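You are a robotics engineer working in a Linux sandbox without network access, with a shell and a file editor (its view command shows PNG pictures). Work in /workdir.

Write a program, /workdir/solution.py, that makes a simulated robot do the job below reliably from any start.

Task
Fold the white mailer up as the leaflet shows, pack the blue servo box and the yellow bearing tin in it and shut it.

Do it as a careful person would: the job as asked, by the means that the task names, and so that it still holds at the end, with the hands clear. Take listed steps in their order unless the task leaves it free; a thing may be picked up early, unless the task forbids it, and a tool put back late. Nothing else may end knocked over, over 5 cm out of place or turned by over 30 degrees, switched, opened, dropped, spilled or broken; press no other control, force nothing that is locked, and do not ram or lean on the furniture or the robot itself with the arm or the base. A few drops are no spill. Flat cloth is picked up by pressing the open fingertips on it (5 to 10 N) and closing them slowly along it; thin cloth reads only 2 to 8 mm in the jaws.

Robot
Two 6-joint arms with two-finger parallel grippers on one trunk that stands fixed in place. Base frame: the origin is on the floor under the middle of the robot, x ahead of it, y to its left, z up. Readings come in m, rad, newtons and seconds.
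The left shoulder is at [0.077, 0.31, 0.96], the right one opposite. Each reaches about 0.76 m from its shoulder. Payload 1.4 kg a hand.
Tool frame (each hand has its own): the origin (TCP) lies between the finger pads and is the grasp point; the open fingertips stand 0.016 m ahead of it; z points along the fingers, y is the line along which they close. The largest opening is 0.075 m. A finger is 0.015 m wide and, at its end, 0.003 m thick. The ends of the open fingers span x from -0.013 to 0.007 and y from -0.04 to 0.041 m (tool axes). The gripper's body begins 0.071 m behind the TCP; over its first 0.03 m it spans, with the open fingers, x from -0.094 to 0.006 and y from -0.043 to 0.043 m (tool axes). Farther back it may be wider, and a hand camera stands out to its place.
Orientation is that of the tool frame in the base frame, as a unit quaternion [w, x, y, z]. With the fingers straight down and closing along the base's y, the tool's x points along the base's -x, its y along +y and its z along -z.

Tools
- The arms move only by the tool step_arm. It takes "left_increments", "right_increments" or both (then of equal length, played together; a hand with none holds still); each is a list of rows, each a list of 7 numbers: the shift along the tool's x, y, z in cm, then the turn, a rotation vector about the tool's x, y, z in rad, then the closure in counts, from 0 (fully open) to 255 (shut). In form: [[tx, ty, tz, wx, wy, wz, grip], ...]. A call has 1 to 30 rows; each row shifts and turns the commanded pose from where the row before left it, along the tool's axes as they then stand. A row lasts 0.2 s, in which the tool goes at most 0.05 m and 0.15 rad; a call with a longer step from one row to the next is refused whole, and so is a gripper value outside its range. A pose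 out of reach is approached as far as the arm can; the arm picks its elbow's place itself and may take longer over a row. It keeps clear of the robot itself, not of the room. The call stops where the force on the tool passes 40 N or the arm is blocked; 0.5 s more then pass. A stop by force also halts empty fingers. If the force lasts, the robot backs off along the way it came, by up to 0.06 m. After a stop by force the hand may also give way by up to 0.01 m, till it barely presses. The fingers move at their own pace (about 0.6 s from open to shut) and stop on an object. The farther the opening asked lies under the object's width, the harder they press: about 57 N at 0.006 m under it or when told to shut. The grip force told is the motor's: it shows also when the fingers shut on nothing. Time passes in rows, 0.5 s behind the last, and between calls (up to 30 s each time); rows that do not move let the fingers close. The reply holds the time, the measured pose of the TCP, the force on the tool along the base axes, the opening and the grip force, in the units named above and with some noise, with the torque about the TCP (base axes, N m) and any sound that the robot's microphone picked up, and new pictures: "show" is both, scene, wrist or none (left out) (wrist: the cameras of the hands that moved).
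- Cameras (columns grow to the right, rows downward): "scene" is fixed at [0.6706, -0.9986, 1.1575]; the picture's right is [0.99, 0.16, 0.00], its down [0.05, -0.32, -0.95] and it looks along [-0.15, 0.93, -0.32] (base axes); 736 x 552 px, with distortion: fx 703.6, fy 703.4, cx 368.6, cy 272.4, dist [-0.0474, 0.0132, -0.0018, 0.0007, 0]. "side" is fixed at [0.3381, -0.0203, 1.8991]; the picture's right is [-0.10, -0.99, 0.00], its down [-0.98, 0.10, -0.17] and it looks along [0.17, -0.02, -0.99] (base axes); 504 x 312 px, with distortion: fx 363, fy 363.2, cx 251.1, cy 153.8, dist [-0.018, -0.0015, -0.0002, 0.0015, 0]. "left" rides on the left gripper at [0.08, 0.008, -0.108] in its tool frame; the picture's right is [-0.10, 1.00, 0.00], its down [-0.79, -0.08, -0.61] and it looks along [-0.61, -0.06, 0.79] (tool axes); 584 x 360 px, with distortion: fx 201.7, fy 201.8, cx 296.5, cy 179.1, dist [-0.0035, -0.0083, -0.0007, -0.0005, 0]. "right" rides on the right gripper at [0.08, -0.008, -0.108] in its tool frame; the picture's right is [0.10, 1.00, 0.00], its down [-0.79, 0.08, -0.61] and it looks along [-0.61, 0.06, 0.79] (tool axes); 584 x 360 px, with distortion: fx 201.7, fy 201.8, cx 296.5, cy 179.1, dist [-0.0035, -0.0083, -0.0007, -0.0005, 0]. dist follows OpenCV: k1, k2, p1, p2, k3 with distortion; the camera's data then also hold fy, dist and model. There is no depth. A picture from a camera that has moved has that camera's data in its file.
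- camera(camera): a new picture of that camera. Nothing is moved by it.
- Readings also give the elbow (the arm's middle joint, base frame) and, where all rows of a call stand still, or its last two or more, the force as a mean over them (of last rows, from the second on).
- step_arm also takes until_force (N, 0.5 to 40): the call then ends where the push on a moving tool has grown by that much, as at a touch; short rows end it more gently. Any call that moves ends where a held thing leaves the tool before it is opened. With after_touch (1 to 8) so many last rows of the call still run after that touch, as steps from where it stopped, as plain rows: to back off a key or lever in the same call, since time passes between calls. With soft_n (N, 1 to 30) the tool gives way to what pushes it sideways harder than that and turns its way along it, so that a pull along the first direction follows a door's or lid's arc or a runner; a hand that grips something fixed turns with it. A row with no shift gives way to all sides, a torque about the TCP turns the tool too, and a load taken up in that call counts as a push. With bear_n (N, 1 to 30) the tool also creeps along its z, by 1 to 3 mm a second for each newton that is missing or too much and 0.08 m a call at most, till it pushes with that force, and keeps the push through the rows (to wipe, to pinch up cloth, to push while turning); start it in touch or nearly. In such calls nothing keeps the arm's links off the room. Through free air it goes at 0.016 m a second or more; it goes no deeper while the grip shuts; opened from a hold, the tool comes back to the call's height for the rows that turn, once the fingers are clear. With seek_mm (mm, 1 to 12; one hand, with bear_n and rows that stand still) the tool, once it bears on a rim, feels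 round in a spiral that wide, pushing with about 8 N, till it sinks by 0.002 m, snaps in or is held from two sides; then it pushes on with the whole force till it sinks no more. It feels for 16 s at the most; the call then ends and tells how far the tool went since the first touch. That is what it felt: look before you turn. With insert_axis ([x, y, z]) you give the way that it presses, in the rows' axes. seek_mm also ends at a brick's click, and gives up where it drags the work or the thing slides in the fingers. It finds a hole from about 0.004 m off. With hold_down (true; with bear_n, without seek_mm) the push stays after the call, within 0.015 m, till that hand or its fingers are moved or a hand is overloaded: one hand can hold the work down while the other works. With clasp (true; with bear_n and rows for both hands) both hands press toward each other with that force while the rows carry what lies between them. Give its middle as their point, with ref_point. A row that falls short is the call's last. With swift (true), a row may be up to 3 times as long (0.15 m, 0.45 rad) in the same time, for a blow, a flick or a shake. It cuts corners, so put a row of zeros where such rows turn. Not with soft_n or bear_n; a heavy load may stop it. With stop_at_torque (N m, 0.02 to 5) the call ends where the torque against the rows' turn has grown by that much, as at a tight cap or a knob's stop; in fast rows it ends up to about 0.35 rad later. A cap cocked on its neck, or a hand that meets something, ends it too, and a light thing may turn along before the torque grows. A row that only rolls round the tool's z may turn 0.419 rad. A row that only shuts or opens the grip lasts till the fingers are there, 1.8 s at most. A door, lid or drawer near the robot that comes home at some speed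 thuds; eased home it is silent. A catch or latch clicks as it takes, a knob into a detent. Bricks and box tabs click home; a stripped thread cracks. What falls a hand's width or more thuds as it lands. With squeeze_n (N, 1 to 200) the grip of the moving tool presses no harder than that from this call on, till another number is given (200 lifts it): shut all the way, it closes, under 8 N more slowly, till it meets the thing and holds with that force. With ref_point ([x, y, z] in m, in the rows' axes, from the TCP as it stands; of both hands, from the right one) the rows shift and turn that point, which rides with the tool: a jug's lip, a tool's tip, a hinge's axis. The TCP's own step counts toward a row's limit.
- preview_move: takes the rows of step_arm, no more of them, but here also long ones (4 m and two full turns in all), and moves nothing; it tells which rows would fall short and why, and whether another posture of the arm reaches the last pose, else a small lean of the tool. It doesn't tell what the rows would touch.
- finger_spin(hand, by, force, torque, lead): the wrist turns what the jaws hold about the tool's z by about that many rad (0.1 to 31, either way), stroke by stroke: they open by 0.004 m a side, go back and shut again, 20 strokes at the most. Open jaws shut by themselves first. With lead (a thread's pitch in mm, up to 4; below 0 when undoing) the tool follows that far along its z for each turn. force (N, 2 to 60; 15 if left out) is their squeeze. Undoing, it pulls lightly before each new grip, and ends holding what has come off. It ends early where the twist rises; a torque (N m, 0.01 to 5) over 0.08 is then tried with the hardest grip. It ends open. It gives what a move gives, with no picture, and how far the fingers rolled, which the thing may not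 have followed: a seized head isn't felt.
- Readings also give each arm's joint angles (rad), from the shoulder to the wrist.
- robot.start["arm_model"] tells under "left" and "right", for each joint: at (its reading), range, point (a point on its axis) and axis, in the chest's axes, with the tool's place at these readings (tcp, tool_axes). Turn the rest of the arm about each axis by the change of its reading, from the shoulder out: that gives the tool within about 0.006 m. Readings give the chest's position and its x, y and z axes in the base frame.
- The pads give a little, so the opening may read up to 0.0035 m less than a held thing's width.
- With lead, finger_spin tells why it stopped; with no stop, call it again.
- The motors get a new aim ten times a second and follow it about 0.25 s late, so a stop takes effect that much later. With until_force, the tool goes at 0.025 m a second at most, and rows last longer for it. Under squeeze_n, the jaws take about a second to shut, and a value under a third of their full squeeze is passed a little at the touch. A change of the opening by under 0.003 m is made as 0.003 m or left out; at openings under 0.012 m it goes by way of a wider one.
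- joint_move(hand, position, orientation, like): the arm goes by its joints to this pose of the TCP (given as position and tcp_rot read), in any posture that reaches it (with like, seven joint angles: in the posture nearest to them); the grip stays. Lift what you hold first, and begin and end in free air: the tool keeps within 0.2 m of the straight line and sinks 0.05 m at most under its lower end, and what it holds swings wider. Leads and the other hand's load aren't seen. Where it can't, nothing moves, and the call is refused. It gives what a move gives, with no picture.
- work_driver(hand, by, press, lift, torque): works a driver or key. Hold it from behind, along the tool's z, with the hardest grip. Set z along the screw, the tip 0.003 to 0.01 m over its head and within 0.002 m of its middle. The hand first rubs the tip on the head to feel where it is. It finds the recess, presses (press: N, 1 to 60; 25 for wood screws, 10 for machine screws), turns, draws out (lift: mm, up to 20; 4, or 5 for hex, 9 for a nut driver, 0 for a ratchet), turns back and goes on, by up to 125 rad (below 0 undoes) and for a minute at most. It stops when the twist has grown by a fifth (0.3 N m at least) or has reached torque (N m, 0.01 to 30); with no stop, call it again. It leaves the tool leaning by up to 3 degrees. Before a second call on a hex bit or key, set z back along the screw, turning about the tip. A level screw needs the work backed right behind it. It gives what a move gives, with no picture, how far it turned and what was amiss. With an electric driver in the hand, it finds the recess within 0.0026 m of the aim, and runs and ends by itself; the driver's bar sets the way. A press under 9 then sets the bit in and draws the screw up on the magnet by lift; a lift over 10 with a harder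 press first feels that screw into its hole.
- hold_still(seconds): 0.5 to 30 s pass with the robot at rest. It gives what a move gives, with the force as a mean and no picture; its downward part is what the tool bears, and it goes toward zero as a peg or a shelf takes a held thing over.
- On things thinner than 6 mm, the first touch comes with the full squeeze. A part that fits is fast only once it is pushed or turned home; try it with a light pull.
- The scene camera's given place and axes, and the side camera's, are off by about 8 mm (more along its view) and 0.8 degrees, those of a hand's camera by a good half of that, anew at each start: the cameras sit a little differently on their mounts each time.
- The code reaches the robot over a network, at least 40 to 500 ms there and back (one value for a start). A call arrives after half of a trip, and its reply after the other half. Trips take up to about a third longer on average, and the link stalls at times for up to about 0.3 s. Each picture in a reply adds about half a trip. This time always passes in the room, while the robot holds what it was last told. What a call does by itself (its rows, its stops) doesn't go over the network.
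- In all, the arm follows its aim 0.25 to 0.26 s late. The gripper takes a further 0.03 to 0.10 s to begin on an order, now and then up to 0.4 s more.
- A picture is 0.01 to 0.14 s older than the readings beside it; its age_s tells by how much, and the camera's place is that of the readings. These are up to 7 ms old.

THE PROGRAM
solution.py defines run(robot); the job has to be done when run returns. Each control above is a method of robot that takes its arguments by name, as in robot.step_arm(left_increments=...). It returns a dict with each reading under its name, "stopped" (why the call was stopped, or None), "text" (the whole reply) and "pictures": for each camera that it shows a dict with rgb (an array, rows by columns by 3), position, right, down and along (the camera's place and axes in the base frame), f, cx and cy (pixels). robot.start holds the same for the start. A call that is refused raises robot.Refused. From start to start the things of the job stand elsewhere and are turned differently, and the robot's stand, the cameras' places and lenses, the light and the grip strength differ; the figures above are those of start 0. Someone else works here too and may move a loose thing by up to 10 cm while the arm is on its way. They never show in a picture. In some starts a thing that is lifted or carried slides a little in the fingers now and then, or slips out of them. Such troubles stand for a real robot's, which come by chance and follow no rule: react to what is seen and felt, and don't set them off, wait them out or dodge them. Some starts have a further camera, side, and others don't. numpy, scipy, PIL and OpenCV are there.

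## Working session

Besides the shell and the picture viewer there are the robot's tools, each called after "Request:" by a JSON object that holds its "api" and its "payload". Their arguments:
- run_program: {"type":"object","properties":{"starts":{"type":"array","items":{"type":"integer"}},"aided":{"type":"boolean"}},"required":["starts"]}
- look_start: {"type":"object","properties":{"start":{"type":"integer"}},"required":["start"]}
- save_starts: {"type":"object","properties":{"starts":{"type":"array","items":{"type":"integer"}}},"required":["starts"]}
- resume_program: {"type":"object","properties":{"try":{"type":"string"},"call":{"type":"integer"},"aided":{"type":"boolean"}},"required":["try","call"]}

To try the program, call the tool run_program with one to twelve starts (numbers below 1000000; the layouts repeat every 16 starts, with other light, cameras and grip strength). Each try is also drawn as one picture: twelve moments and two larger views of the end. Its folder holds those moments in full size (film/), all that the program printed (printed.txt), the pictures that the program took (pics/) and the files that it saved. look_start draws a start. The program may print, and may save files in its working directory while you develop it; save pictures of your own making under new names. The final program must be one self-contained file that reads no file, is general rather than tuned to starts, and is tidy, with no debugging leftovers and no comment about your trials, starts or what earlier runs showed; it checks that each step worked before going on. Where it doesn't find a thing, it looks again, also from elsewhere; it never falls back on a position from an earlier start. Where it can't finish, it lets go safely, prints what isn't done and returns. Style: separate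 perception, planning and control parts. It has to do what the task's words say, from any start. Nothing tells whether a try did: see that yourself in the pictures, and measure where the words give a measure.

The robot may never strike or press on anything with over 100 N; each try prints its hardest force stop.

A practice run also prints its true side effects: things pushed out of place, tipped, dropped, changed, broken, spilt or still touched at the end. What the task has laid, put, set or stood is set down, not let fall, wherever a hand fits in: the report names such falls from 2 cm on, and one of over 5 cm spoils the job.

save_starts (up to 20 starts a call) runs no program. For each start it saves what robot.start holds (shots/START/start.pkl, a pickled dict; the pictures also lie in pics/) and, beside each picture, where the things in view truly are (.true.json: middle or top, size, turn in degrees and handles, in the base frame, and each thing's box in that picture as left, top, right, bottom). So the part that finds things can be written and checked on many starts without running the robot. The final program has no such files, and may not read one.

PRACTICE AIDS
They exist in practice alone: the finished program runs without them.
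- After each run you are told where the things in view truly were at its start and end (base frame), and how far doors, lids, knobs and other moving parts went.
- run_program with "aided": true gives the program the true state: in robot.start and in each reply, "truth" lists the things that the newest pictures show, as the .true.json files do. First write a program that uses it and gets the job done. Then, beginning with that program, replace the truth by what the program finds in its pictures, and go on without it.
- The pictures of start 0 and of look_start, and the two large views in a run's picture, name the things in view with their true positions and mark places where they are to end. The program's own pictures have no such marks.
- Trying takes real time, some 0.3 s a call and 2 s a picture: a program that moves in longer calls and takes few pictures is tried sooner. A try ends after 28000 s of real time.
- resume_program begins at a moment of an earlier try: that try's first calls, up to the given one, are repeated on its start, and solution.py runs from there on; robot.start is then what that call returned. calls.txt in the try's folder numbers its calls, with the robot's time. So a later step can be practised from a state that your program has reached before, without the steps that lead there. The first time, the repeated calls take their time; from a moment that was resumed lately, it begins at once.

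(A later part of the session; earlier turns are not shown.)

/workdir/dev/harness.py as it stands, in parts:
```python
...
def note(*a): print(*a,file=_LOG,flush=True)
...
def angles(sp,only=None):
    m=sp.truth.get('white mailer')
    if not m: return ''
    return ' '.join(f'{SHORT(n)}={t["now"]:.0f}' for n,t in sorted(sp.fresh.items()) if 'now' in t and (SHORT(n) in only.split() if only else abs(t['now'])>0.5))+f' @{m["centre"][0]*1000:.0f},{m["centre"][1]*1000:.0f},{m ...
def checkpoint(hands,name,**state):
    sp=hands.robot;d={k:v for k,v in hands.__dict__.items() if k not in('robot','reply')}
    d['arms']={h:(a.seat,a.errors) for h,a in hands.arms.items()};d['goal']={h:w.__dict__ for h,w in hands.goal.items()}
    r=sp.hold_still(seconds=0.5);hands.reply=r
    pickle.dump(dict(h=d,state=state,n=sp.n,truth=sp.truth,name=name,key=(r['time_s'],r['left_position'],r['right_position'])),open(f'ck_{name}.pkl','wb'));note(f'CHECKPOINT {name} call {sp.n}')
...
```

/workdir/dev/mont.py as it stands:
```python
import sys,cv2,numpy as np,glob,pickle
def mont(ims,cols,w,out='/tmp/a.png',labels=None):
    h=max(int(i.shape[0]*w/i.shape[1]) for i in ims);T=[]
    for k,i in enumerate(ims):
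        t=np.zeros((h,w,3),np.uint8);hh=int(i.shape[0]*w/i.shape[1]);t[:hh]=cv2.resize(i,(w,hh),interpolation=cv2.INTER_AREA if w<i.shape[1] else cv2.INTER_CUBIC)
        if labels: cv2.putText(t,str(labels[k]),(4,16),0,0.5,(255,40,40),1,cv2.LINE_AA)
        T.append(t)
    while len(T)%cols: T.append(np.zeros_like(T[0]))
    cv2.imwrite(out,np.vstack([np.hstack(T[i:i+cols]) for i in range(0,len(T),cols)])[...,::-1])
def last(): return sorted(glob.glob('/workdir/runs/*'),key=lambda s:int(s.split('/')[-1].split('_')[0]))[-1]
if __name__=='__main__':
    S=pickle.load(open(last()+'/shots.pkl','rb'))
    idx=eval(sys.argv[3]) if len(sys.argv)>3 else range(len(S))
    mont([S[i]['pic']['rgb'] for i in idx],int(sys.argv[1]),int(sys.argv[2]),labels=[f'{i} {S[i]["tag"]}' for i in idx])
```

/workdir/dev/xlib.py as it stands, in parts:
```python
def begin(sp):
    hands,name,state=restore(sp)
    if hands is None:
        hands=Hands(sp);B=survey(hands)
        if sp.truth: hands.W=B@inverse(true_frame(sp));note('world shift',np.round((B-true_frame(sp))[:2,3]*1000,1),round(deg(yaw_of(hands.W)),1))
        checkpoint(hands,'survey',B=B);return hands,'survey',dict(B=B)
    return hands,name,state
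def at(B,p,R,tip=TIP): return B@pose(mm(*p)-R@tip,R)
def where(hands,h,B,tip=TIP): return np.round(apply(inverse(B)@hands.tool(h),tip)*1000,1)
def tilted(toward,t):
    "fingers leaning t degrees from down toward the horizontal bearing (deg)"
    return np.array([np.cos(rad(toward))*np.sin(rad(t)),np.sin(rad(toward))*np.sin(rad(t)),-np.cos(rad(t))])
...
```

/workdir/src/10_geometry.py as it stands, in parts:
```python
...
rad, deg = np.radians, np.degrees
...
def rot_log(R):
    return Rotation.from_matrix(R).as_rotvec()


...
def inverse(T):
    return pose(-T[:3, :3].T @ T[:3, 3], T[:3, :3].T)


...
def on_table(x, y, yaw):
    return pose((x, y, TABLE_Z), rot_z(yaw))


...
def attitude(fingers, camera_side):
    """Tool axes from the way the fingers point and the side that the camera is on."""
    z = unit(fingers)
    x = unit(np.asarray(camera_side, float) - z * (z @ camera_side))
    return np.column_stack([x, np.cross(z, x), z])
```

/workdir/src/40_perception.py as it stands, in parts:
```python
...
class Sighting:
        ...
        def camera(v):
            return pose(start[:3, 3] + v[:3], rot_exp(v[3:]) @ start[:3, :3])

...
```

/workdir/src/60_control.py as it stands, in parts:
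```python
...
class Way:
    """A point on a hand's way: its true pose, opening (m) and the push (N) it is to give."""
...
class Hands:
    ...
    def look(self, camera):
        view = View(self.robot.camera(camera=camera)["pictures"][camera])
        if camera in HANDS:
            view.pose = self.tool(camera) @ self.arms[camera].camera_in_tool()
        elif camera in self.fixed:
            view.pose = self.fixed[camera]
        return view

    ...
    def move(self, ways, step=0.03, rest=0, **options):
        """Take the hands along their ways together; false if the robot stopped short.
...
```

```bash
cd /workdir; cat src/40_perception.py; dev/lg | head -80; ls start0/pics pics runs/008_start2 runs/008_start2/film
```

```text
# ======================================================================================
# Perception
# ======================================================================================

class View:
    """A picture with its lens and the camera's pose (x right, y down, z along)."""

    def __init__(self, picture):
        self.rgb = np.ascontiguousarray(picture["rgb"])
        u, _, v = np.linalg.svd(np.array([picture[k] for k in ("right", "down", "along")], float).T)
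        self.pose = pose(picture["position"], u @ v)
        self.focal = np.array([picture["f"], picture.get("fy", picture["f"])], float)
        self.centre = np.array([picture["cx"], picture["cy"]], float)
        self.distortion = np.array(picture.get("dist", np.zeros(5)), float)
        self.size = np.array(self.rgb.shape[1::-1])
        colour = self.rgb.astype(np.float32)
        self.grey = gaussian_filter(colour.mean(2), 0.7)
        self.blue = gaussian_filter(np.log(colour[..., 2] + 15), 0.7)
        self.paleness = gaussian_filter(np.log((colour[..., 2] + 8) / (colour[..., 0] + 8)), 1.0)
        dark = (self.grey < 0.42 * np.percentile(self.grey, 85)).astype(np.uint8)
        self.dark = cv2.morphologyEx(dark, cv2.MORPH_OPEN, np.ones((5, 5), np.uint8))

    def project(self, points, camera=None):
        """Pixels of points; those behind the camera land far outside the picture."""
        camera = self.pose if camera is None else camera
        local = (points - camera[:3, 3]) @ camera[:3, :3]
        depth = np.maximum(local[..., 2], 1e-4)
        x, y = local[..., 0] / depth, local[..., 1] / depth
        k1, k2, p1, p2, k3 = self.distortion
        r2 = np.minimum(x * x + y * y, 1.2 * ((self.size / 2 / self.focal)**2).sum())
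        scale = 1 + r2 * (k1 + r2 * (k2 + r2 * k3))
        xc, yc = np.clip(x, -2, 2), np.clip(y, -2, 2)
        bent = np.stack([x * scale + 2 * p1 * xc * yc + p2 * (r2 + 2 * xc * xc),
                         y * scale + p1 * (r2 + 2 * yc * yc) + 2 * p2 * xc * yc], -1)
        return bent * self.focal + self.centre

    def inside(self, pixels, border=3):
        return ((pixels > border) & (pixels < self.size - 1 - border)).all(-1)

    def rays(self, pixels):
        lens = np.array([[self.focal[0], 0, self.centre[0]], [0, self.focal[1], self.centre[1]],
                         [0, 0, 1]])
        flat = cv2.undistortPoints(np.asarray(pixels, float).reshape(-1, 1, 2), lens,
                                   self.distortion).reshape(-1, 2)
        return np.column_stack([flat, np.ones(len(flat))]) @ self.pose[:3, :3].T

    def on_plane(self, pixels, z):
        rays, eye = self.rays(pixels), self.pose[:3, 3]
        return eye + rays * ((z - eye[2]) / np.minimum(rays[:, 2], -1e-3))[:, None]


def sample(image, pixels, order=1):
    return map_coordinates(image, [pixels[..., 1], pixels[..., 0]], order=order, mode="nearest")


def search_blank(views, near=None):
    """The flat blank's rough place on the table by its shape, and how well it matches."""
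    cell, half = 0.004, 75
    centre, reach = ((0.42, 0.0), (80, 110)) if near is None else (near[:2, 3], (36, 36))
    xs, ys = (c + cell * np.arange(-r - half, r + half + 1) for c, r in zip(centre, reach))
    table = np.stack([*np.meshgrid(xs, ys), np.full((len(ys), len(xs)), TABLE_Z + BOARD)], -1)
    evidence = np.zeros(table.shape[:2], np.float32)
    for view in views:
        pixels = view.project(table)
        seen = view.inside(pixels) & (sample(view.dark, pixels, 0) == 0)
        pale = sample(view.paleness, pixels)
        if seen.sum() > 500:
            wood = np.percentile(pale[seen], 25)
            white = max(np.percentile(pale[seen], 97), wood + 0.2)
            evidence += seen * np.clip((pale - (wood + white) / 2) * 3 / (white - wood), -1, 1)
    evidence = np.clip(evidence, -1, 1).astype(np.float32)
    x, y = np.meshgrid(*[cell * np.arange(-half, half + 1)] * 2)
    mask = blank_mask(x, y).astype(np.float32)
    template = (2 * mask - 1) * np.abs(mask - gaussian_filter(mask, 4))
    template /= np.abs(template).sum()
    yaws = np.arange(-180, 180, 3.0) if near is None else deg(yaw_of(near)) + np.arange(-45, 46, 1.5)
    best = (-1.0, None)
    for yaw in yaws:
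        turn = cv2.getRotationMatrix2D((half, half), -yaw, 1)
        scores = cv2.matchTemplate(evidence, cv2.warpAffine(template, turn, template.shape),
                                   cv2.TM_CCORR)
        _, score, _, (i, j) = cv2.minMaxLoc(scores)
        if score > best[0]:
            best = (score, on_table(xs[i + half], ys[j + half], rad(yaw)))
    return best[1], best[0]


RIM, RIM_NORMALS = blank_rim()


def strongest_step(steps, offsets):
    """For each row of a filter's answers the place of its peak, between samples, and its height."""
    k = np.clip(steps.argmax(1), 1, len(offsets) - 2)
    a, b, c = (steps[np.arange(len(k)), k + d] for d in (-1, 0, 1))
    fraction = np.clip(0.5 * (a - c) / np.minimum(a - 2 * b + c, -1e-9), -1, 1)
    return offsets[k] + fraction * (offsets[1] - offsets[0]), b


class Sighting:
    """A camera's pose in the flat blank's frame, fitted to the rim in one picture."""

    def __init__(self, view, blank):
        start, shift = inverse(blank) @ view.pose, np.zeros(6)
        hidden = cv2.dilate(view.dark, np.ones((7, 7), np.uint8))
        along = np.cross([0, 0, 1], RIM_NORMALS)

        def camera(v):
            return pose(start[:3, 3] + v[:3], rot_exp(v[3:]) @ start[:3, :3])

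        self.count = 0
        for radius in (14, 10, 7, 5, 3, 3):
            pixels = view.project(RIM, camera(shift))
            tangent = view.project(RIM + 0.001 * along, camera(shift)) - pixels
            normal = np.column_stack([-tangent[:, 1], tangent[:, 0]])
            normal /= np.linalg.norm(normal, axis=1)[:, None] + 1e-9
            offsets = np.arange(-radius - 0.5, radius + 0.6, 0.5)
            profile = sample(view.paleness if radius > 5 else view.blue,
                             pixels[:, None] + offsets[None, :, None] * normal[:, None])
            offset, height = strongest_step(profile[:, :-2] - profile[:, 2:], offsets[1:-1])
            found = pixels + offset[:, None] * normal
            use = (height > 0.035) & view.inside(found) & (sample(hidden, found, 0) == 0)
            if use.sum() < 40:
                return

            def misfit(v):
                off = ((view.project(RIM[use], camera(v)) - found[use]) * normal[use]).sum(1)
                return np.concatenate([off, 20 * v[:3], 4 * v[3:]])

            fit = least_squares(misfit, shift, loss="cauchy", f_scale=max(0.5, radius / 5),
                                x_scale=0.01, max_nfev=12)
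            shift = fit.x
        close = np.abs(fit.fun[:-6]) < 0.8
        if close.mean() > 0.7:
            self.count = close.sum()
        self.camera = camera(shift)
        self.covariance = 0.35 * np.linalg.inv(fit.jac.T @ fit.jac)

    def misfit(self, camera, slack=0.0):
        """How far another pose of the camera lies from the sighting, in standard deviations."""
        off = np.concatenate([camera[:3, 3] - self.camera[:3, 3],
                              rot_log(camera[:3, :3] @ self.camera[:3, :3].T)])
        spread = self.covariance + np.diag([0.0004 + slack] * 3 + [0.0015 + 3 * slack] * 3)**2
        return np.linalg.solve(np.linalg.cholesky(spread), off)


FINGERTIP_CORNERS = np.array([mm(6.0, -38.8, 14.0), mm(6.0, 38.8, 14.0)])


def find_fingertips(views, seat):
    """The pixels of the open fingertips, which stay dark in all pictures of a hand's camera."""
    brightest = np.max([v.rgb.mean(2) / np.percentile(v.grey, 85) for v in views], 0)
    found = []
    for u, v in views[0].project(FINGERTIP_CORNERS, seat).astype(int) - 20:
        window = cv2.resize(brightest[v:v + 48, u:u + 41].astype(np.float32), None, fx=5, fy=5,
                            interpolation=cv2.INTER_CUBIC)
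        level = (np.percentile(window[-50:], 8) + np.median(window[:60])) / 2
        count, labels, stats, _ = cv2.connectedComponentsWithStats((window < level).astype(np.uint8))
        rows, columns = np.nonzero(labels == 1 + stats[1:, 4].argmax()) if count > 1 else ([0], [0])
        top = np.min(rows)
        if top < 3:
            return None
        found.append([u + (columns[rows < top + 8].mean() + 0.5) / 5 - 0.5, v + top / 5 - 0.5])
    return np.array(found)


def calibrate(arms, records, fingertips, places):
    """Fit the arms' errors and the blank's places to the sightings of the flat blank.

    A record is (hand, joints, heading, sighting, index into places). Returns the places
    and each record's misfit.
    """
    loads = [weight_load(hand, q) for hand, q, *_ in records]

    def unpack(x):
        for k, hand in enumerate(HANDS):
            arms[hand].errors = x[36 * k:36 * k + 36].reshape(6, 6) * ArmModel.SPREAD
        return [on_table(*v) for v in 0.01 * x[72:].reshape(-1, 3)]

    def sighting_misfits(x):
        blanks = unpack(x)
        seats = {hand: arms[hand].camera_in_tool() for hand in HANDS}
        return [seen.misfit(inverse(blanks[k]) @ arms[hand].tool(q, heading, load) @ seats[hand])
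                for (hand, q, heading, seen, k), load in zip(records, loads)]

    def misfit(x):
        parts = sighting_misfits(x)
        for hand, (view, pixels) in fingertips.items():
            seat = arms[hand].camera_in_tool()
            parts.append((view.project(FINGERTIP_CORNERS, seat) - pixels).ravel() / 0.25)
        off = np.concatenate(parts)
        return np.concatenate([off / (1 + (off / 4)**2)**0.25, x[:72]])

    start = np.concatenate([(arms[hand].errors / ArmModel.SPREAD).ravel() for hand in HANDS]
                           + [100 * np.array([*T[:2, 3], yaw_of(T)]) for T in places])
    x = least_squares(misfit, start, max_nfev=10, ftol=1e-4).x
    return unpack(x), [np.linalg.norm(m) for m in sighting_misfits(x)]


friction left [0.24 0.51 0.23 0.07 0.27 0.29] [0.13 0.4 0.71 0.45 0.21 0.17]
friction right [0.2 0.99 0.51 0.45 0.43 0.38] [0.1 0.36 0.59 0.39 0.14 0.15]
misfits [2.7 1.5 1.6 2.6 3.5 2.6 2.9 2.2 3.3 2.5 2.9 2.4 2.6 2.5 2.9 1.8]
world shift [-11.6 -4.8] -1.1
CHECKPOINT survey call 40
[-8.3 -0.3 13.9]
hold [-14.3 -3.9 3.6] [-1.3, 1.0, 9.7]
--- vert
above [233.5 -0. 9.8] [0.6, -0.3, 1.4] @410,50,-77
settled [233.5 -0. 9.8] [0.6, -0.3, 1.4] @410,50,-77
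down [233.8 -2.2 -0.6] [-2.7, -1.3, 3.1] @410,50,-77
224 [232.2 -1. -0.3] [-2.3, -2.7, 2.6] @410,50,-77
218 [228.5 -0.9 -0.6] [-3.3, -4.0, 2.7] @410,50,-77
212 [224.5 -1.1 -0.3] [-2.3, -3.8, 3.2] @410,50,-77
206 [221.7 -1. -0.3] [-2.2, -4.8, 2.8] @410,50,-77
(206, 3) [221.8 -0.9 3.8] [-0.4, -3.4, -1.2] ROW=1 @410,50,-77
(206, 8) [221.5 -1.2 6. ] [1.4, -2.6, -1.9] RIW=1 ROW=2 RWT=1 @410,50,-77
(203, 15) [220.7 -0.9 12.8] [0.8, -3.8, -1.5] RIW=3 ROW=3 RWT=3 @410,50,-77
(198, 25) [218.4 -0.9 23.9] [2.1, -2.9, -0.6] RIW=5 ROW=6 RWT=5 @410,50,-77
(185, 35) [213.1 -0.5 36.4] [0.5, -5.1, -0.4] RIW=11 ROW=6 RWT=11 @410,50,-77
back [253.4 -0.5 33.8] [1.1, -0.2, -1.1] @410,50,-77
--- shut50
above [234.1 1.4 7.4] [-0.1, -1.4, 0.9] @410,50,-77
settled [232.9 4.4 14.6] [-2.4, -0.6, -1.5] @410,50,-77
down [234.2 2.1 -1.5] [-3.3, -0.2, 3.2] @410,50,-77
224 [226.6 1.9 -1. ] [3.5, -1.4, 0.3] @410,50,-77
218 [225.3 2. -0.9] [4.2, -3.4, 1.0] @410,50,-77
212 [222.7 2.8 -1. ] [4.2, -4.4, 0.7] @410,50,-77
206 [221.7 2.9 -1.3] [3.9, -6.3, 2.0] @410,50,-77
(206, 3) [221.9 2.4 -0.3] [5.4, -5.3, -1.6] @410,50,-77
(206, 8) [207. 0.6 5.6] [3.9, 0.0, -1.2] @410,50,-77
(203, 15) [203. -4.7 10.6] [2.2, -1.2, -3.4] @410,50,-77
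(198, 25) [197.9 -2.4 22.1] [3.7, 0.5, -2.1] @410,50,-77
(185, 35) [185.8 -0.4 33.3] [3.4, -1.5, -0.4] @410,50,-77
back [250.6 0.7 33.9] [-4.4, 1.5, 0.1] @410,50,-77
--- open50
above [236. 0.5 9.7] [0.3, -1.1, 1.1] @410,50,-77
settled [234.5 4.6 10.7] [-2.1, -0.2, 2.2] @410,50,-77
down [233.9 1.2 -1.1] [-4.2, 0.1, 5.1] @410,50,-77
224 [230.6 1.6 -0.1] [3.2, -3.5, 0.6] @410,50,-77
218 [228.9 2.4 -0. ] [5.4, -4.8, 1.6] @410,50,-77
212 [222.9 3.8 -0.4] [4.3, -3.0, 1.9] @410,50,-77
206 [220.4 4. -0.3] [3.9, -5.0, 2.2] @410,50,-77
(206, 3) [220.2 3.8 0.7] [2.7, -4.1, -0.8] @410,50,-77
(206, 8) [219.4 1.3 2.8] [1.9, -3.7, -0.6] @410,51,-77
(203, 15) [203.1 -2.1 13.6] [3.4, -0.6, -1.5] @410,51,-77
(198, 25) [199.4 -3.1 23. ] [1.3, -0.1, -0.7] @410,51,-77
(185, 35) [185. -0.8 33.6] [4.0, -0.1, 0.0] @410,51,-77
back [251.5 -1.1 34.4] [-3.7, 0.4, 0.7] @410,51,-77
--- A30
above [234.3 -1.6 6.5] [-1.2, 0.2, 1.0] @410,51,-77
settled [234.4 -0.9 9.1] [1.7, -0.5, -1.3] @410,51,-77
down [234.5 -1.1 2. ] [1.5, -1.1, 4.6] @410,51,-77
224 [233. -0.8 2.6] [2.3, -4.8, 1.7] @410,51,-77
218 [230.6 1.1 2.7] [4.2, -5.0, 1.9] @410,51,-77
212 [225.6 2.8 2.4] [2.5, -5.0, 3.0] @410,51,-77
206 [220.4 4.4 2.5] [3.6, -4.6, 3.1] @410,51,-77
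(206, 3) [213.9 3.5 5.1] [3.3, -3.2, 0.5] @410,51,-77
(206, 8) [212.7 2.8 6.6] [3.6, -1.5, -0.7] @410,51,-77
(203, 15) [204.3 -1.2 12.5] [2.6, -0.6, -1.5] @410,51,-77
(198, 25) [197.6 -1.3 22.4] [3.0, -0.2, -1.5] @410,51,-77
(185, 35) [184.9 -2.6 33.3] [3.4, -0.9, -0.6] @410,51,-77
back [251. -1.6 34.4] [-1.4, 0.1, 1.5] @410,51,-77
calls 107 real 185
pics:

runs/008_start2:
calls.txt
ck_survey.pkl
film
film.png
log.txt
pics
printed.txt
shots.pkl
solution.py

runs/008_start2/film:
00_0s.png
01_8s.png
02_35s.png
03_46s.png
04_61s.png
05_72s.png
06_97s.png
07_109s.png
08_123s.png
09_139s.png
10_165s.png
11_181s.png

start0/pics:
000_left.json
000_left.png
000_right.json
000_right.png
000_scene.json
000_scene.png
000_side.json
000_side.png
```

View /workdir/start0/pics/000_scene.png

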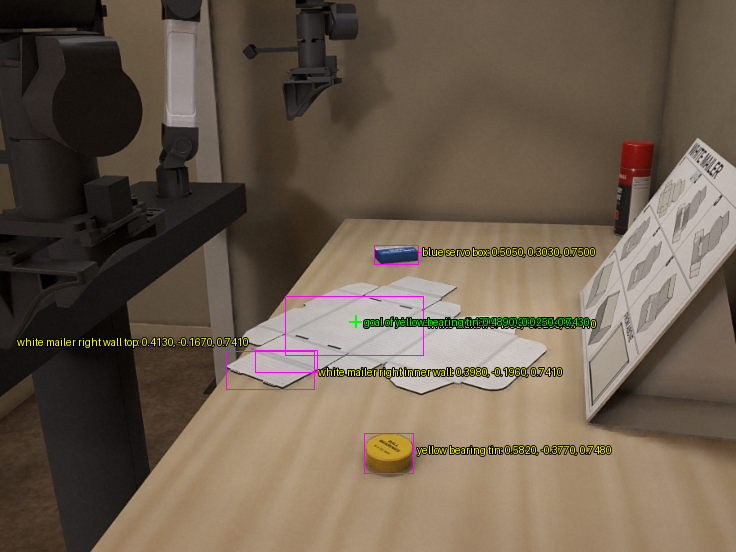

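```bash
cd /workdir; python3 -c "
import cv2,numpy as np,glob
ims=[]
for s in range(16):
    f=glob.glob(f'shots/{s}/pics/*side.png')[0]
    im=cv2.imread(f);cv2.putText(im,str(s),(5,20),0,0.7,(0,255,255),2);ims.append(cv2.resize(im,(460,285)))
cv2.imwrite('/tmp/a.png',np.vstack([np.hstack(ims[i*4:i*4+4]) for i in range(4)]))"; cat shots/2/pics/*side.true.json | head -c 3000
```

```text
{"time_s": 0.0, "things": [{"name": "white mailer", "centre": [0.41, 0.05, 0.741], "size": [0.196, 0.113, 0.003], "yaw": -77.0, "tilt": 0, "foot_top_z": [0.74, 0.743], "box": [224, 163, 286, 204]}, {"name": "blue servo box", "centre": [0.467, 0.336, 0.75], "size": [0.075, 0.046, 0.02], "yaw": -33.0, "tilt": 0, "foot_top_z": [0.74, 0.76], "box": [175, 126, 200, 148]}, {"name": "white mailer inside", "top": [0.414, 0.051, 0.743], "size": [0.152, 0.086], "yaw": -77.0}, {"name": "yellow bearing tin", "centre": [0.488, -0.346, 0.748], "size": [0.049, 0.049, 0.016], "yaw": 44.0, "tilt": 0, "foot_top_z": [0.74, 0.756], "box": [366, 201, 382, 216]}, {"name": "white mailer right front ear", "centre": [0.354, -0.086, 0.741], "handles": [[0.362, -0.104, 0.741]], "moves": "turns", "axis": [-0.98, -0.22, 0.0], "pivot": [0.346, -0.062, 0.741], "now": -0.0, "shut_open": [90.0, 0.0], "box": [277, 207, 296, 223]}, {"name": "white mailer right outer wall", "centre": [0.438, -0.075, 0.741], "moves": "turns", "axis": [-0.98, -0.22, 0.0], "pivot": [0.432, -0.046, 0.741], "now": -0.0, "shut_open": [90.0, 0.0]}, {"name": "white mailer right wall top", "centre": [0.445, -0.107, 0.741], "moves": "turns", "axis": [-0.98, -0.22, 0.0], "pivot": [0.445, -0.103, 0.741], "now": 0.0, "shut_open": [90.0, 0.0]}, {"name": "white mailer right inner wall", "centre": [0.453, -0.138, 0.741], "handles": [[0.457, -0.159, 0.741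]], "moves": "turns", "axis": [-0.98, -0.22, 0.0], "pivot": [0.446, -0.11, 0.741], "now": 0.0, "shut_open": [90.0, 0.0]}, {"name": "white mailer front wall", "centre": [0.326, 0.031, 0.741], "moves": "turns", "axis": [-0.22, 0.98, 0.0], "pivot": [0.355, 0.037, 0.741], "now": 0.0, "shut_open": [90.0, 0.0], "box": [221, 194, 279, 222]}, {"name": "white mailer right back ear", "centre": [0.519, -0.048, 0.741], "handles": [[0.519, -0.068, 0.741]], "moves": "turns", "axis": [-0.98, -0.22, 0.0], "pivot": [0.515, -0.023, 0.741], "now": 0.0, "shut_open": [90.0, 0.0], "box": [286, 158, 296, 173]}, {"name": "white mailer back wall", "centre": [0.494, 0.069, 0.741], "moves": "turns", "axis": [0.22, -0.98, 0.0], "pivot": [0.465, 0.062, 0.741], "now": -0.0, "shut_open": [90.0, 0.0], "box": [231, 147, 289, 173]}, {"name": "white mailer left front ear", "centre": [0.301, 0.148, 0.741], "handles": [[0.3, 0.168, 0.741]], "moves": "turns", "axis": [0.98, 0.22, 0.0], "pivot": [0.304, 0.123, 0.741], "now": -0.0, "shut_open": [90.0, 0.0], "box": [208, 192, 225, 211]}, {"name": "white mailer left outer wall", "centre": [0.381, 0.175, 0.741], "moves": "turns", "axis": [0.98, 0.22, 0.0], "pivot": [0.388, 0.146, 0.741], "now": -0.0, "shut_open": [90.0, 0.0], "box": [207, 160, 231, 194]}, {"name": "white mailer right lid wing", "centre": [0.601, -0.018, 0.741], "handles": [[0.617, -0.035, 0.741]], "moves": "turns", "axis": [-0.98, -0.22, 0.0], "pivot": [0.594, 0.002, 0.741], "now": 0.0, "shut_open": [90.0, 0.0], "box": [286, 130, 305, 156]}, {"name": "white mailer left inner wall", "centre"
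```

View /tmp/a.png

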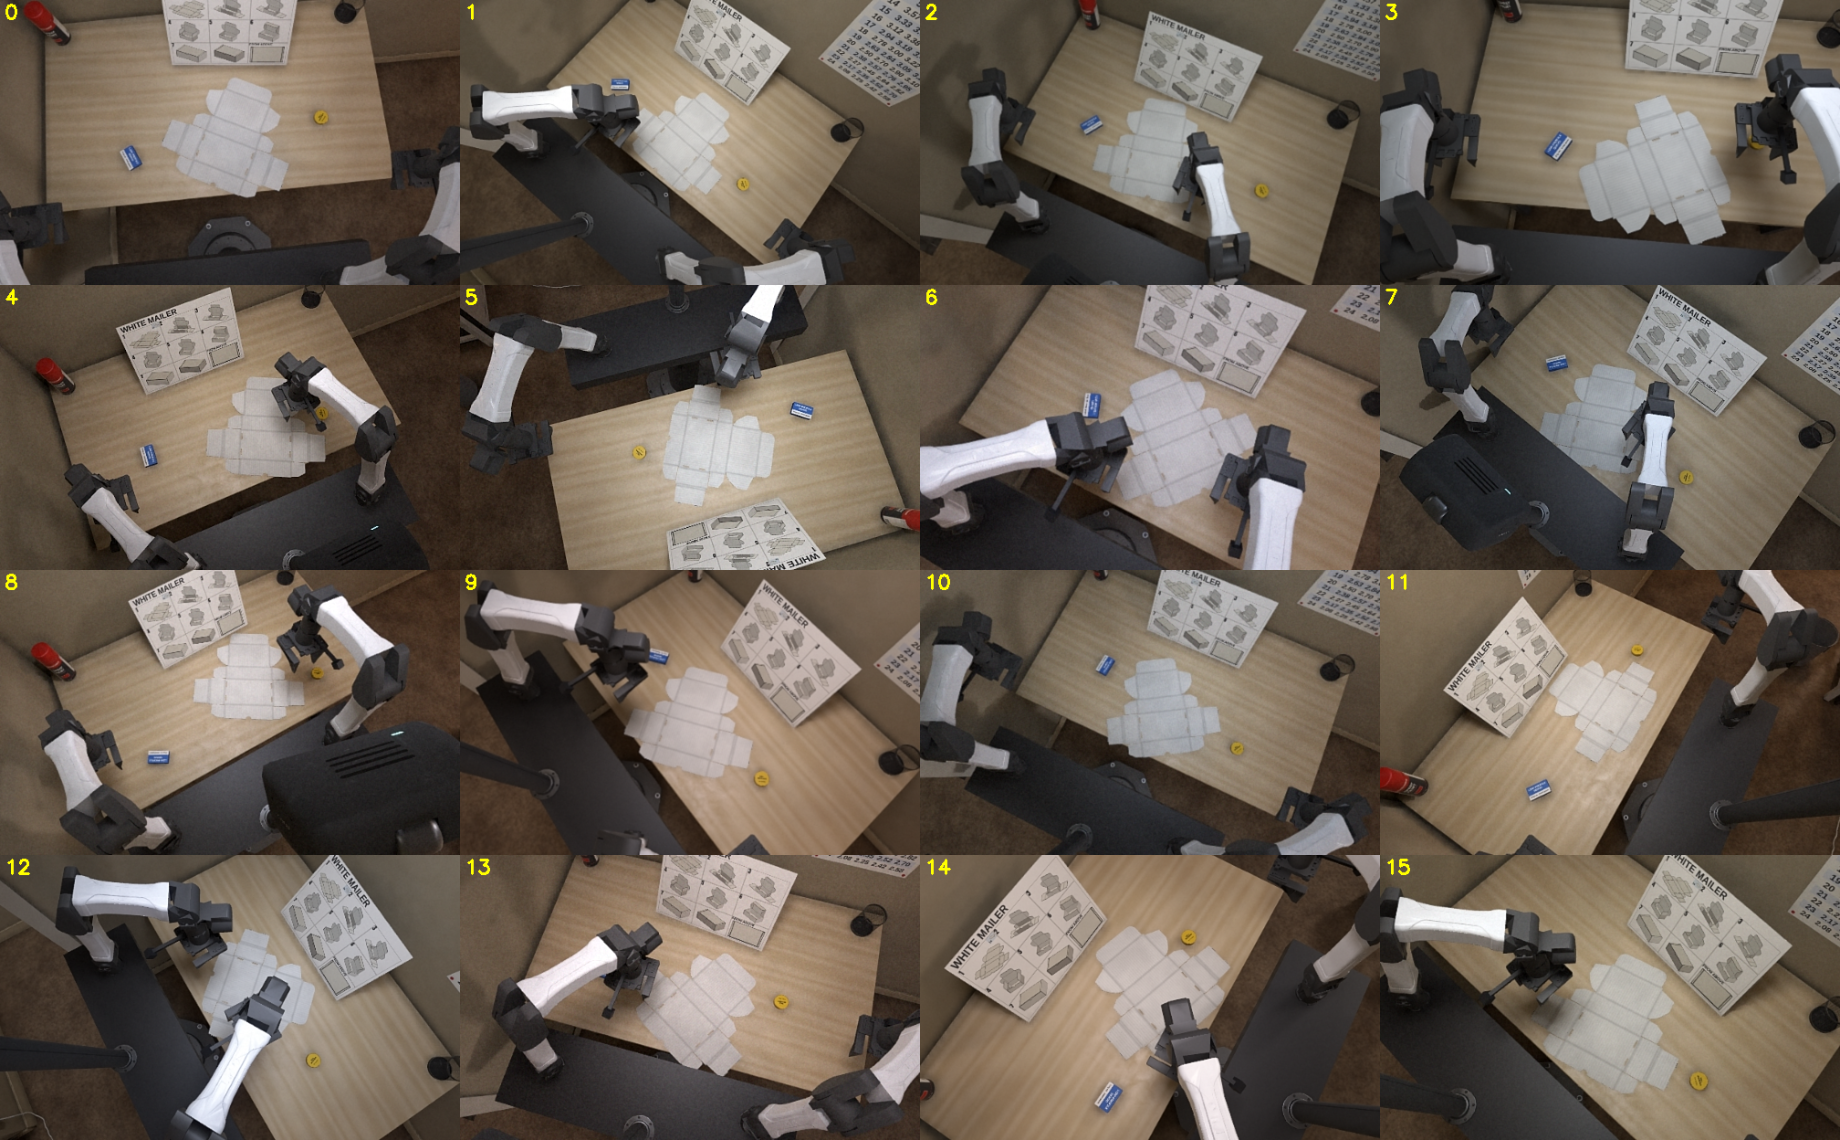

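```bash
cd /workdir; cat > dev/x.py <<'E'
def main(sp):
    hands,name,S=begin(sp);B=S['B']
    RL=attitude(tilted(0,30),[-1,0,0]);R=attitude([0,0,-1],[1,0,0])
    hands.move({'left':at(B,(-75,10,80),RL),'right':Way(at(B,(80,-135,100),R),0)})
    hands.move({'left':at(B,(-75,10,14),RL)});note(where(hands,'left',B))
    hands.move({'left':Way(at(B,(-75,10,6),RL),push=(0,0,-8))},step=0.003,rest=2);note('hold',where(hands,'left',B),hands.reply['left_contact_force'])
    def st(tag):
        sp.camera(camera='side') if not any('front wall' in n for n in sp.fresh) else 0
        note(tag,where(hands,'right',B),hands.reply['right_contact_force'],angles(sp))
    X=80
    def go(y,z,P=(0,0,0),step=0.003,R=R): hands.move({'right':Way(at(B,(X,y,z),R),push=B[:3,:3]@P)},step=step,rest=1);st((round(y),round(z)))
    go(-128,10,step=0.03);go(-128,0,(0,0,-1.5));go(-119,0,(0,4.5,-1))
    for th in(10,20,30,40,50):
        t=rad(th);go(-59-60*np.cos(t),60*np.sin(t)-th/10,(0,3*np.cos(t),0.3))
    hands.look('right','50');hands.look('scene','50')
    go(-80,35);go(-75,25);go(-68,25);hands.look('right','up')
    go(-100,25);go(-125,25)
    go(-60,40);go(-125,40)
    for th in(105,120,135,150):
        t=rad(th);go(-60,40);go(-58-45*np.cos(t),3+45*np.sin(t));go(-60,45);go(-110,45)
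        hands.look('right',str(th))
    sp.hold_still(seconds=20);st('later')
E
dev/mk dev/x.py
```

```text
(no output)
```

Request:
{"api": "resume_program", "payload": {"try": "008_start2", "call": 40, "aided": true}}

```text
start 2: the program ran to its end; ended at 216 s after 42 calls; force stops 0; side effects: parcel is still touched; picture: runs/009_start2/film.png
truly, at the start (base frame, m): white mailer middle [0.41, 0.05, 0.741], turned -77.0 degrees; blue servo box middle [0.467, 0.336, 0.75], turned -33.0 degrees; white mailer inside top [0.414, 0.051, 0.743], turned -77.0 degrees; yellow bearing tin middle [0.488, -0.346, 0.748], turned 44.0 degrees; white mailer right front ear middle [0.354, -0.086, 0.741], turned to -0.0 degrees (shut 90.0, open 0.0); white mailer right outer wall middle [0.438, -0.075, 0.741], turned to -0.0 degrees (shut 90.0, open 0.0); white mailer right wall top middle [0.445, -0.107, 0.741], turned to 0.0 degrees (shut 90.0, open 0.0); white mailer right inner wall middle [0.453, -0.138, 0.741], turned to 0.0 degrees (shut 90.0, open 0.0); white mailer front wall middle [0.326, 0.031, 0.741], turned to 0.0 degrees (shut 90.0, open 0.0); white mailer right back ear middle [0.519, -0.048, 0.741], turned to 0.0 degrees (shut 90.0, open 0.0); white mailer back wall middle [0.494, 0.069, 0.741], turned to -0.0 degrees (shut 90.0, open 0.0); white mailer left front ear middle [0.301, 0.148, 0.741], turned to -0.0 degrees (shut 90.0, open 0.0); white mailer left outer wall middle [0.381, 0.175, 0.741], turned to -0.0 degrees (shut 90.0, open 0.0); white mailer right lid wing middle [0.601, -0.018, 0.741], turned to 0.0 degrees (shut 90.0, open 0.0); white mailer left inner wall middle [0.367, 0.238, 0.741], turned to 0.0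 degrees (shut 90.0, open 0.0); white mailer left wall top middle [0.374, 0.207, 0.741], turned to 0.0 degrees (shut 90.0, open 0.0)
truly, at the end (base frame, m): white mailer middle [0.418, 0.049, 0.741], turned -74.0 degrees; blue servo box middle [0.467, 0.336, 0.75], turned -33.0 degrees; white mailer inside top [0.421, 0.05, 0.743], turned -74.0 degrees; yellow bearing tin middle [0.488, -0.346, 0.748], turned 44.0 degrees; white mailer left outer wall middle [0.383, 0.172, 0.742], turned to 0.0 degrees (shut 90.0, open 0.0); white mailer left wall top middle [0.374, 0.204, 0.742], turned to -0.0 degrees (shut 90.0, open 0.0); white mailer right front ear middle [0.369, -0.089, 0.742], turned to 0.0 degrees (shut 90.0, open 0.0); white mailer left back ear middle [0.467, 0.188, 0.742], turned to 0.0 degrees (shut 90.0, open 0.0); white mailer left front ear middle [0.304, 0.142, 0.742], turned to 0.0 degrees (shut 90.0, open 0.0); white mailer front wall middle [0.335, 0.026, 0.742], turned to 0.2 degrees (shut 90.0, open 0.0); white mailer left inner wall middle [0.365, 0.235, 0.742], turned to -0.0 degrees (shut 90.0, open 0.0); white mailer back wall middle [0.501, 0.073, 0.741], turned to 0.0 degrees (shut 90.0, open 0.0); white mailer right outer wall middle [0.452, -0.074, 0.742], turned to -0.0 degrees (shut 90.0, open 0.0); white mailer right wall top middle [0.461, -0.106, 0.742], turned to -0.0 degrees (shut 90.0, open 0.0); white mailer left lid wing middle [0.553, 0.2, 0.742], turned to 0.0 degrees (shut 90.0, open 0.0); white mailer right inner wall middle [0.47, -0.137, 0.742], turned to -0.0 degrees (shut 90.0, open 0.0)
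truly, parts that move: white mailer right front ear turns from 90 (shut) to 0 (open) degrees: -0 at the start, -0 to -0 on the way, 0 at the end; white mailer right outer wall turns from 90 (shut) to 0 (open) degrees: -0 at the start, -0 to -0 on the way, -0 at the end; white mailer right wall top turns from 90 (shut) to 0 (open) degrees: 0 at the start, 0 to 0 on the way, -0 at the end; white mailer right inner wall turns from 90 (shut) to 0 (open) degrees: 0 at the start, 0 to 0 on the way, -0 at the end; white mailer front wall turns from 90 (shut) to 0 (open) degrees: 0 at the start, 0 to 0.3 on the way, 0.2 at the end; white mailer right back ear turns from 90 (shut) to 0 (open) degrees: 0 at the start, 0 to 0 on the way, 0 at the end; white mailer back wall turns from 90 (shut) to 0 (open) degrees: -0 at the start, -0 to -0 on the way, 0 at the end; white mailer left front ear turns from 90 (shut) to 0 (open) degrees: -0 at the start, -0 to -0 on the way, 0 at the end
```

```bash
cd /workdir; dev/lg; python3 dev/mont.py 4 480
```

```text
resumed /workdir/runs/008_start2/ck_survey.pkl 0.0004
[-74.4 9.2 17.3]
hold [-80. 3.1 5.7] [-2.3, 0.1, 10.1]
(-128, 10) [80.6 -128.5 8.3] [-1.0, 0.2, 1.7] @410,50,-77
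(-128, 0) [81.4 -129.7 0.4] [-1.2, -1.4, 6.0] @410,50,-77
(-119, 0) [86.3 -107.2 1.9] [-4.3, -3.6, 3.2] @415,50,-75
(-118, 9) [77.8 -95.8 14.8] [1.2, 0.1, -1.2] @417,50,-74
(-115, 19) [75.9 -92.6 22.7] [-0.4, 0.0, -1.8] @417,50,-74
(-111, 27) [75.8 -89.4 32.4] [-1.3, -0.7, -1.4] @417,50,-74
(-105, 35) [77.5 -85.8 39.5] [-1.2, 0.5, -1.4] @417,50,-74
(-98, 41) [77.9 -81.5 43.9] [-2.1, -2.4, 0.5] @417,50,-74
(-80, 35) [81.3 -79.3 33.7] [-2.6, -1.4, 1.5] @417,50,-74
(-75, 25) [81.6 -73.8 24.3] [-2.5, -2.4, 0.7] @417,49,-74
(-68, 25) [81.3 -68.2 23.5] [-3.6, -2.7, 0.7] @417,49,-74
(-100, 25) [80.6 -98.9 25. ] [1.5, 1.6, -0.7] @417,49,-74
(-125, 25) [81.4 -124.3 23.7] [0.5, 1.3, -0.8] @417,49,-74
(-60, 40) [80.8 -62.2 36.9] [-2.0, -2.3, 0.4] @417,49,-74
(-125, 40) [81. -125. 38.] [2.0, 1.4, -0.6] @417,49,-74
(-60, 40) [81.3 -60.1 36.8] [-1.4, -3.0, 0.3] @417,49,-74
(-46, 46) [82.3 -45.7 43.6] [-2.4, -1.5, 0.8] @417,49,-74
(-60, 45) [82.1 -59.7 43. ] [1.4, 0.4, -0.3] @417,49,-74
(-110, 45) [82.2 -110.1 42.7] [2.0, 2.6, -0.7] @417,49,-74
(-60, 40) [82.3 -60.1 36.5] [-1.4, -2.5, 1.3] @417,49,-74
(-36, 42) [81.6 -34.6 39.1] [-4.1, -1.9, 0.1] @417,49,-74
(-60, 45) [81. -59.6 41.5] [3.0, 1.6, -1.0] @417,49,-74
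(-110, 45) [81.8 -108.8 41.7] [1.6, 2.3, -1.5] @417,49,-74
(-60, 40) [83. -58.4 36.6] [-2.5, -2.7, 0.3] @417,49,-74
(-26, 35) [84. -24.7 31.3] [-2.5, -1.8, 0.5] @417,49,-74
(-60, 45) [83.7 -58.7 42.1] [2.1, 0.9, -1.6] @417,49,-74
(-110, 45) [83.6 -109.1 41.9] [1.8, 2.0, -0.5] @417,49,-74
(-60, 40) [84.6 -57.8 36.1] [-2.5, -1.8, -0.2] @417,49,-74
(-19, 25) [85.4 -16.9 20.5] [-3.6, -2.7, 0.9] @417,49,-74
(-60, 45) [84.2 -58.6 40.3] [2.4, 2.1, -0.9] @417,49,-74
(-110, 45) [84.4 -107.8 41.1] [2.4, 1.6, -0.8] @417,49,-74
later [84.4 -107.8 41.1] [2.4, 1.6, -0.8] @418,49,-74
calls 82 real 123
```

```bash
cd /workdir; cat > dev/x.py <<'E'
def main(sp):
    hands,name,S=begin(sp);B=S['B']
    RL=attitude(tilted(0,30),[-1,0,0]);R=attitude([0,0,-1],[1,0,0])
    X=25
    hands.move({'left':Way(at(B,(10,45,80),RL),0.03),'right':Way(at(B,(X,-135,100),R),0)})
    hands.move({'left':at(B,(10,45,14),RL)});note(where(hands,'left',B))
    hands.move({'left':Way(at(B,(10,45,6),RL),push=(0,0,-12))},step=0.003,rest=2);note('hold',where(hands,'left',B),hands.reply['left_contact_force'])
    def st(tag): note(tag,where(hands,'right',B),hands.reply['right_contact_force'],angles(sp))
    def go(y,z,P=(0,0,0),step=0.003,R=R): hands.move({'right':Way(at(B,(X,y,z),R),push=B[:3,:3]@P)},step=step,rest=1);st((round(y),round(z)))
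    go(-128,10,step=0.03);go(-128,0,(0,0,-1.5));go(-119,0,(0,3.5,-1))
    for th in(10,20,30,40,50):
        t=rad(th);go(-59-60*np.cos(t),60*np.sin(t)-th/10,(0,3*np.cos(t),0.3))
    hands.look('right','50');hands.look('scene','50')
    if sp.truth['white mailer front wall']['now']<20: return
    go(-85,30)
    X=80;go(-85,25,step=0.01)
    hands.move({'left':at(B,(10,45,30),RL)});st('free')
    hands.move({'left':[at(B,(-60,20,30),RL),at(B,(-60,20,14),RL)]})
    hands.move({'left':Way(at(B,(-60,20,6),RL),push=(0,0,-12))},step=0.003,rest=2);st('held')
    checkpoint(hands,'front',B=B)
    go(-125,25,step=0.01)
    go(-60,40,step=0.01);go(-125,30,step=0.01)
    for th in(105,120,135,150):
        t=rad(th);go(-60,40,step=0.01);go(-58-45*np.cos(t),3+45*np.sin(t));go(-60,45,step=0.01);go(-110,40,step=0.01)
        hands.look('right',str(th))
    sp.hold_still(seconds=20);st('later')
E
dev/mk dev/x.py
```

```text
(no output)
```

Request:
{"api": "resume_program", "payload": {"try": "008_start2", "call": 40, "aided": true}}

```text
start 2: the program ran to its end; ended at 116 s after 13 calls; force stops 0; side effects: parcel is still touched; parcel back is still touched; picture: runs/010_start2/film.png
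truly, at the start (base frame, m): white mailer middle [0.41, 0.05, 0.741], turned -77.0 degrees; blue servo box middle [0.467, 0.336, 0.75], turned -33.0 degrees; white mailer inside top [0.414, 0.051, 0.743], turned -77.0 degrees; yellow bearing tin middle [0.488, -0.346, 0.748], turned 44.0 degrees; white mailer right front ear middle [0.354, -0.086, 0.741], turned to -0.0 degrees (shut 90.0, open 0.0); white mailer right outer wall middle [0.438, -0.075, 0.741], turned to -0.0 degrees (shut 90.0, open 0.0); white mailer right wall top middle [0.445, -0.107, 0.741], turned to 0.0 degrees (shut 90.0, open 0.0); white mailer right inner wall middle [0.453, -0.138, 0.741], turned to 0.0 degrees (shut 90.0, open 0.0); white mailer front wall middle [0.326, 0.031, 0.741], turned to 0.0 degrees (shut 90.0, open 0.0); white mailer right back ear middle [0.519, -0.048, 0.741], turned to 0.0 degrees (shut 90.0, open 0.0); white mailer back wall middle [0.494, 0.069, 0.741], turned to -0.0 degrees (shut 90.0, open 0.0); white mailer left front ear middle [0.301, 0.148, 0.741], turned to -0.0 degrees (shut 90.0, open 0.0); white mailer left outer wall middle [0.381, 0.175, 0.741], turned to -0.0 degrees (shut 90.0, open 0.0); white mailer right lid wing middle [0.601, -0.018, 0.741], turned to 0.0 degrees (shut 90.0, open 0.0); white mailer left inner wall middle [0.367, 0.238, 0.741], turned to 0.0 degrees (shut 90.0, open 0.0); white mailer left wall top middle [0.374, 0.207, 0.741], turned to 0.0 degrees (shut 90.0, open 0.0)
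truly, at the end (base frame, m): white mailer middle [0.41, 0.05, 0.742], turned -77.0 degrees; blue servo box middle [0.467, 0.336, 0.75], turned -33.0 degrees; white mailer inside top [0.414, 0.051, 0.743], turned -77.0 degrees; yellow bearing tin middle [0.488, -0.346, 0.748], turned 44.0 degrees; white mailer front wall middle [0.326, 0.031, 0.742], turned to 0.6 degrees (shut 90.0, open 0.0); white mailer back wall middle [0.494, 0.069, 0.742], turned to 0.1 degrees (shut 90.0, open 0.0); white mailer right front ear middle [0.354, -0.086, 0.742], turned to -0.0 degrees (shut 90.0, open 0.0); white mailer left back ear middle [0.466, 0.186, 0.742], turned to 0.0 degrees (shut 90.0, open 0.0); white mailer right back ear middle [0.519, -0.048, 0.742], turned to 0.0 degrees (shut 90.0, open 0.0); white mailer lid middle [0.576, 0.088, 0.742], turned to -0.0 degrees (shut 90.0, open 0.0); white mailer left outer wall middle [0.382, 0.175, 0.742], turned to 0.1 degrees (shut 90.0, open 0.0); white mailer right outer wall middle [0.439, -0.075, 0.742], turned to 0.0 degrees (shut 90.0, open 0.0); white mailer left front ear middle [0.301, 0.148, 0.742], turned to 0.0 degrees (shut 90.0, open 0.0); white mailer left wall top middle [0.374, 0.207, 0.742], turned to -0.0 degrees (shut 90.0, open 0.0); white mailer right wall top middle [0.446, -0.107, 0.742], turned to -0.0 degrees (shut 90.0, open 0.0); white mailer left lid wing middle [0.553, 0.194, 0.742], turned to -0.0 degrees (shut 90.0, open 0.0)
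truly, parts that move: white mailer right front ear turns from 90 (shut) to 0 (open) degrees: -0 at the start, -0 to -0 on the way, -0 at the end; white mailer right outer wall turns from 90 (shut) to 0 (open) degrees: -0 at the start, -0 to -0 on the way, 0 at the end; white mailer right wall top turns from 90 (shut) to 0 (open) degrees: 0 at the start, 0 to 0 on the way, -0 at the end; white mailer right inner wall turns from 90 (shut) to 0 (open) degrees: 0 at the start, 0 to 0 on the way, 0 at the end; white mailer front wall turns from 90 (shut) to 0 (open) degrees: 0 at the start, 0 to 3.7 on the way, 0.6 at the end; white mailer right back ear turns from 90 (shut) to 0 (open) degrees: 0 at the start, 0 to 0 on the way, 0 at the end; white mailer back wall turns from 90 (shut) to 0 (open) degrees: -0 at the start, -0 to 0.3 on the way, 0.1 at the end; white mailer left front ear turns from 90 (shut) to 0 (open) degrees: -0 at the start, -0 to -0 on the way, 0 at the end
```

```bash
cd /workdir; dev/lg; python3 dev/mont.py 4 480
```

```text
resumed /workdir/runs/008_start2/ck_survey.pkl 0.0004
[11.6 44.9 18.2]
hold [3.2 38.9 3.5] [-1.3, 0.6, 14.1]
(-128, 10) [26.7 -127.9 7.9] [-0.9, 0.5, 1.7] @410,50,-77
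(-128, 0) [28.2 -130.1 1. ] [0.1, 0.7, 5.1] @410,50,-77
(-119, 0) [28.6 -115.3 1.4] [-4.9, -1.1, 2.1] @410,50,-77
(-118, 9) [28.5 -114.5 7.4] [-2.9, 0.4, -2.6] FW=4 @410,50,-77
(-115, 19) [23.1 -98.7 19.9] [0.0, 1.2, -0.4] FW=1 @410,50,-77
(-111, 27) [23. -98.6 20. ] [0.3, 0.9, -2.1] FW=1 @410,50,-77
(-105, 35) [23. -98.5 20.1] [0.3, 2.0, -1.1] FW=1 @410,50,-77
 #51 right hand out of reach, approached as far as the arm can: row 2 (row 2: the arm would meet the other arm; short by 0.005 m and 0.017 rad)
(-98, 41) [24. -98.1 20.2] [0.7, 0.6, -0.9] FW=1 @410,50,-77
calls 53 real 16
```

```bash
cd /workdir; cat > dev/x.py <<'E'
def main(sp):
    hands,name,S=begin(sp);B=S['B']
    B=on_table(0.38,0,rad(-90))
    def prev(h,poses):
        rows=[];c=hands.command[h]
        for T in poses:
            s=inverse(c)@T;rows.append([*map(float,100*s[:3,3]),*map(float,rot_log(s[:3,:3])),255]);c=T
        r=sp.r.preview_move(**{f'{h}_increments':rows});return r
    RL=attitude(tilted(0,30),[-1,0,0]);R=attitude([0,0,-1],[1,0,0])
    hands.move({'left':Way(at(B,(0,0,50),RL),0),'right':Way(at(B,(250,0,50),R),0)})
    r=prev('right',[at(B,(x,0,50),R) for x in range(245,0,-10)]);note(r.keys());note(r['text'])
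    r=prev('right',[at(B,(250,-250,50),R)]+[at(B,(0,y,50),R) for y in range(-250,0,10)]);note(r['text'])
E
dev/mk dev/x.py
```

```text
(no output)
```

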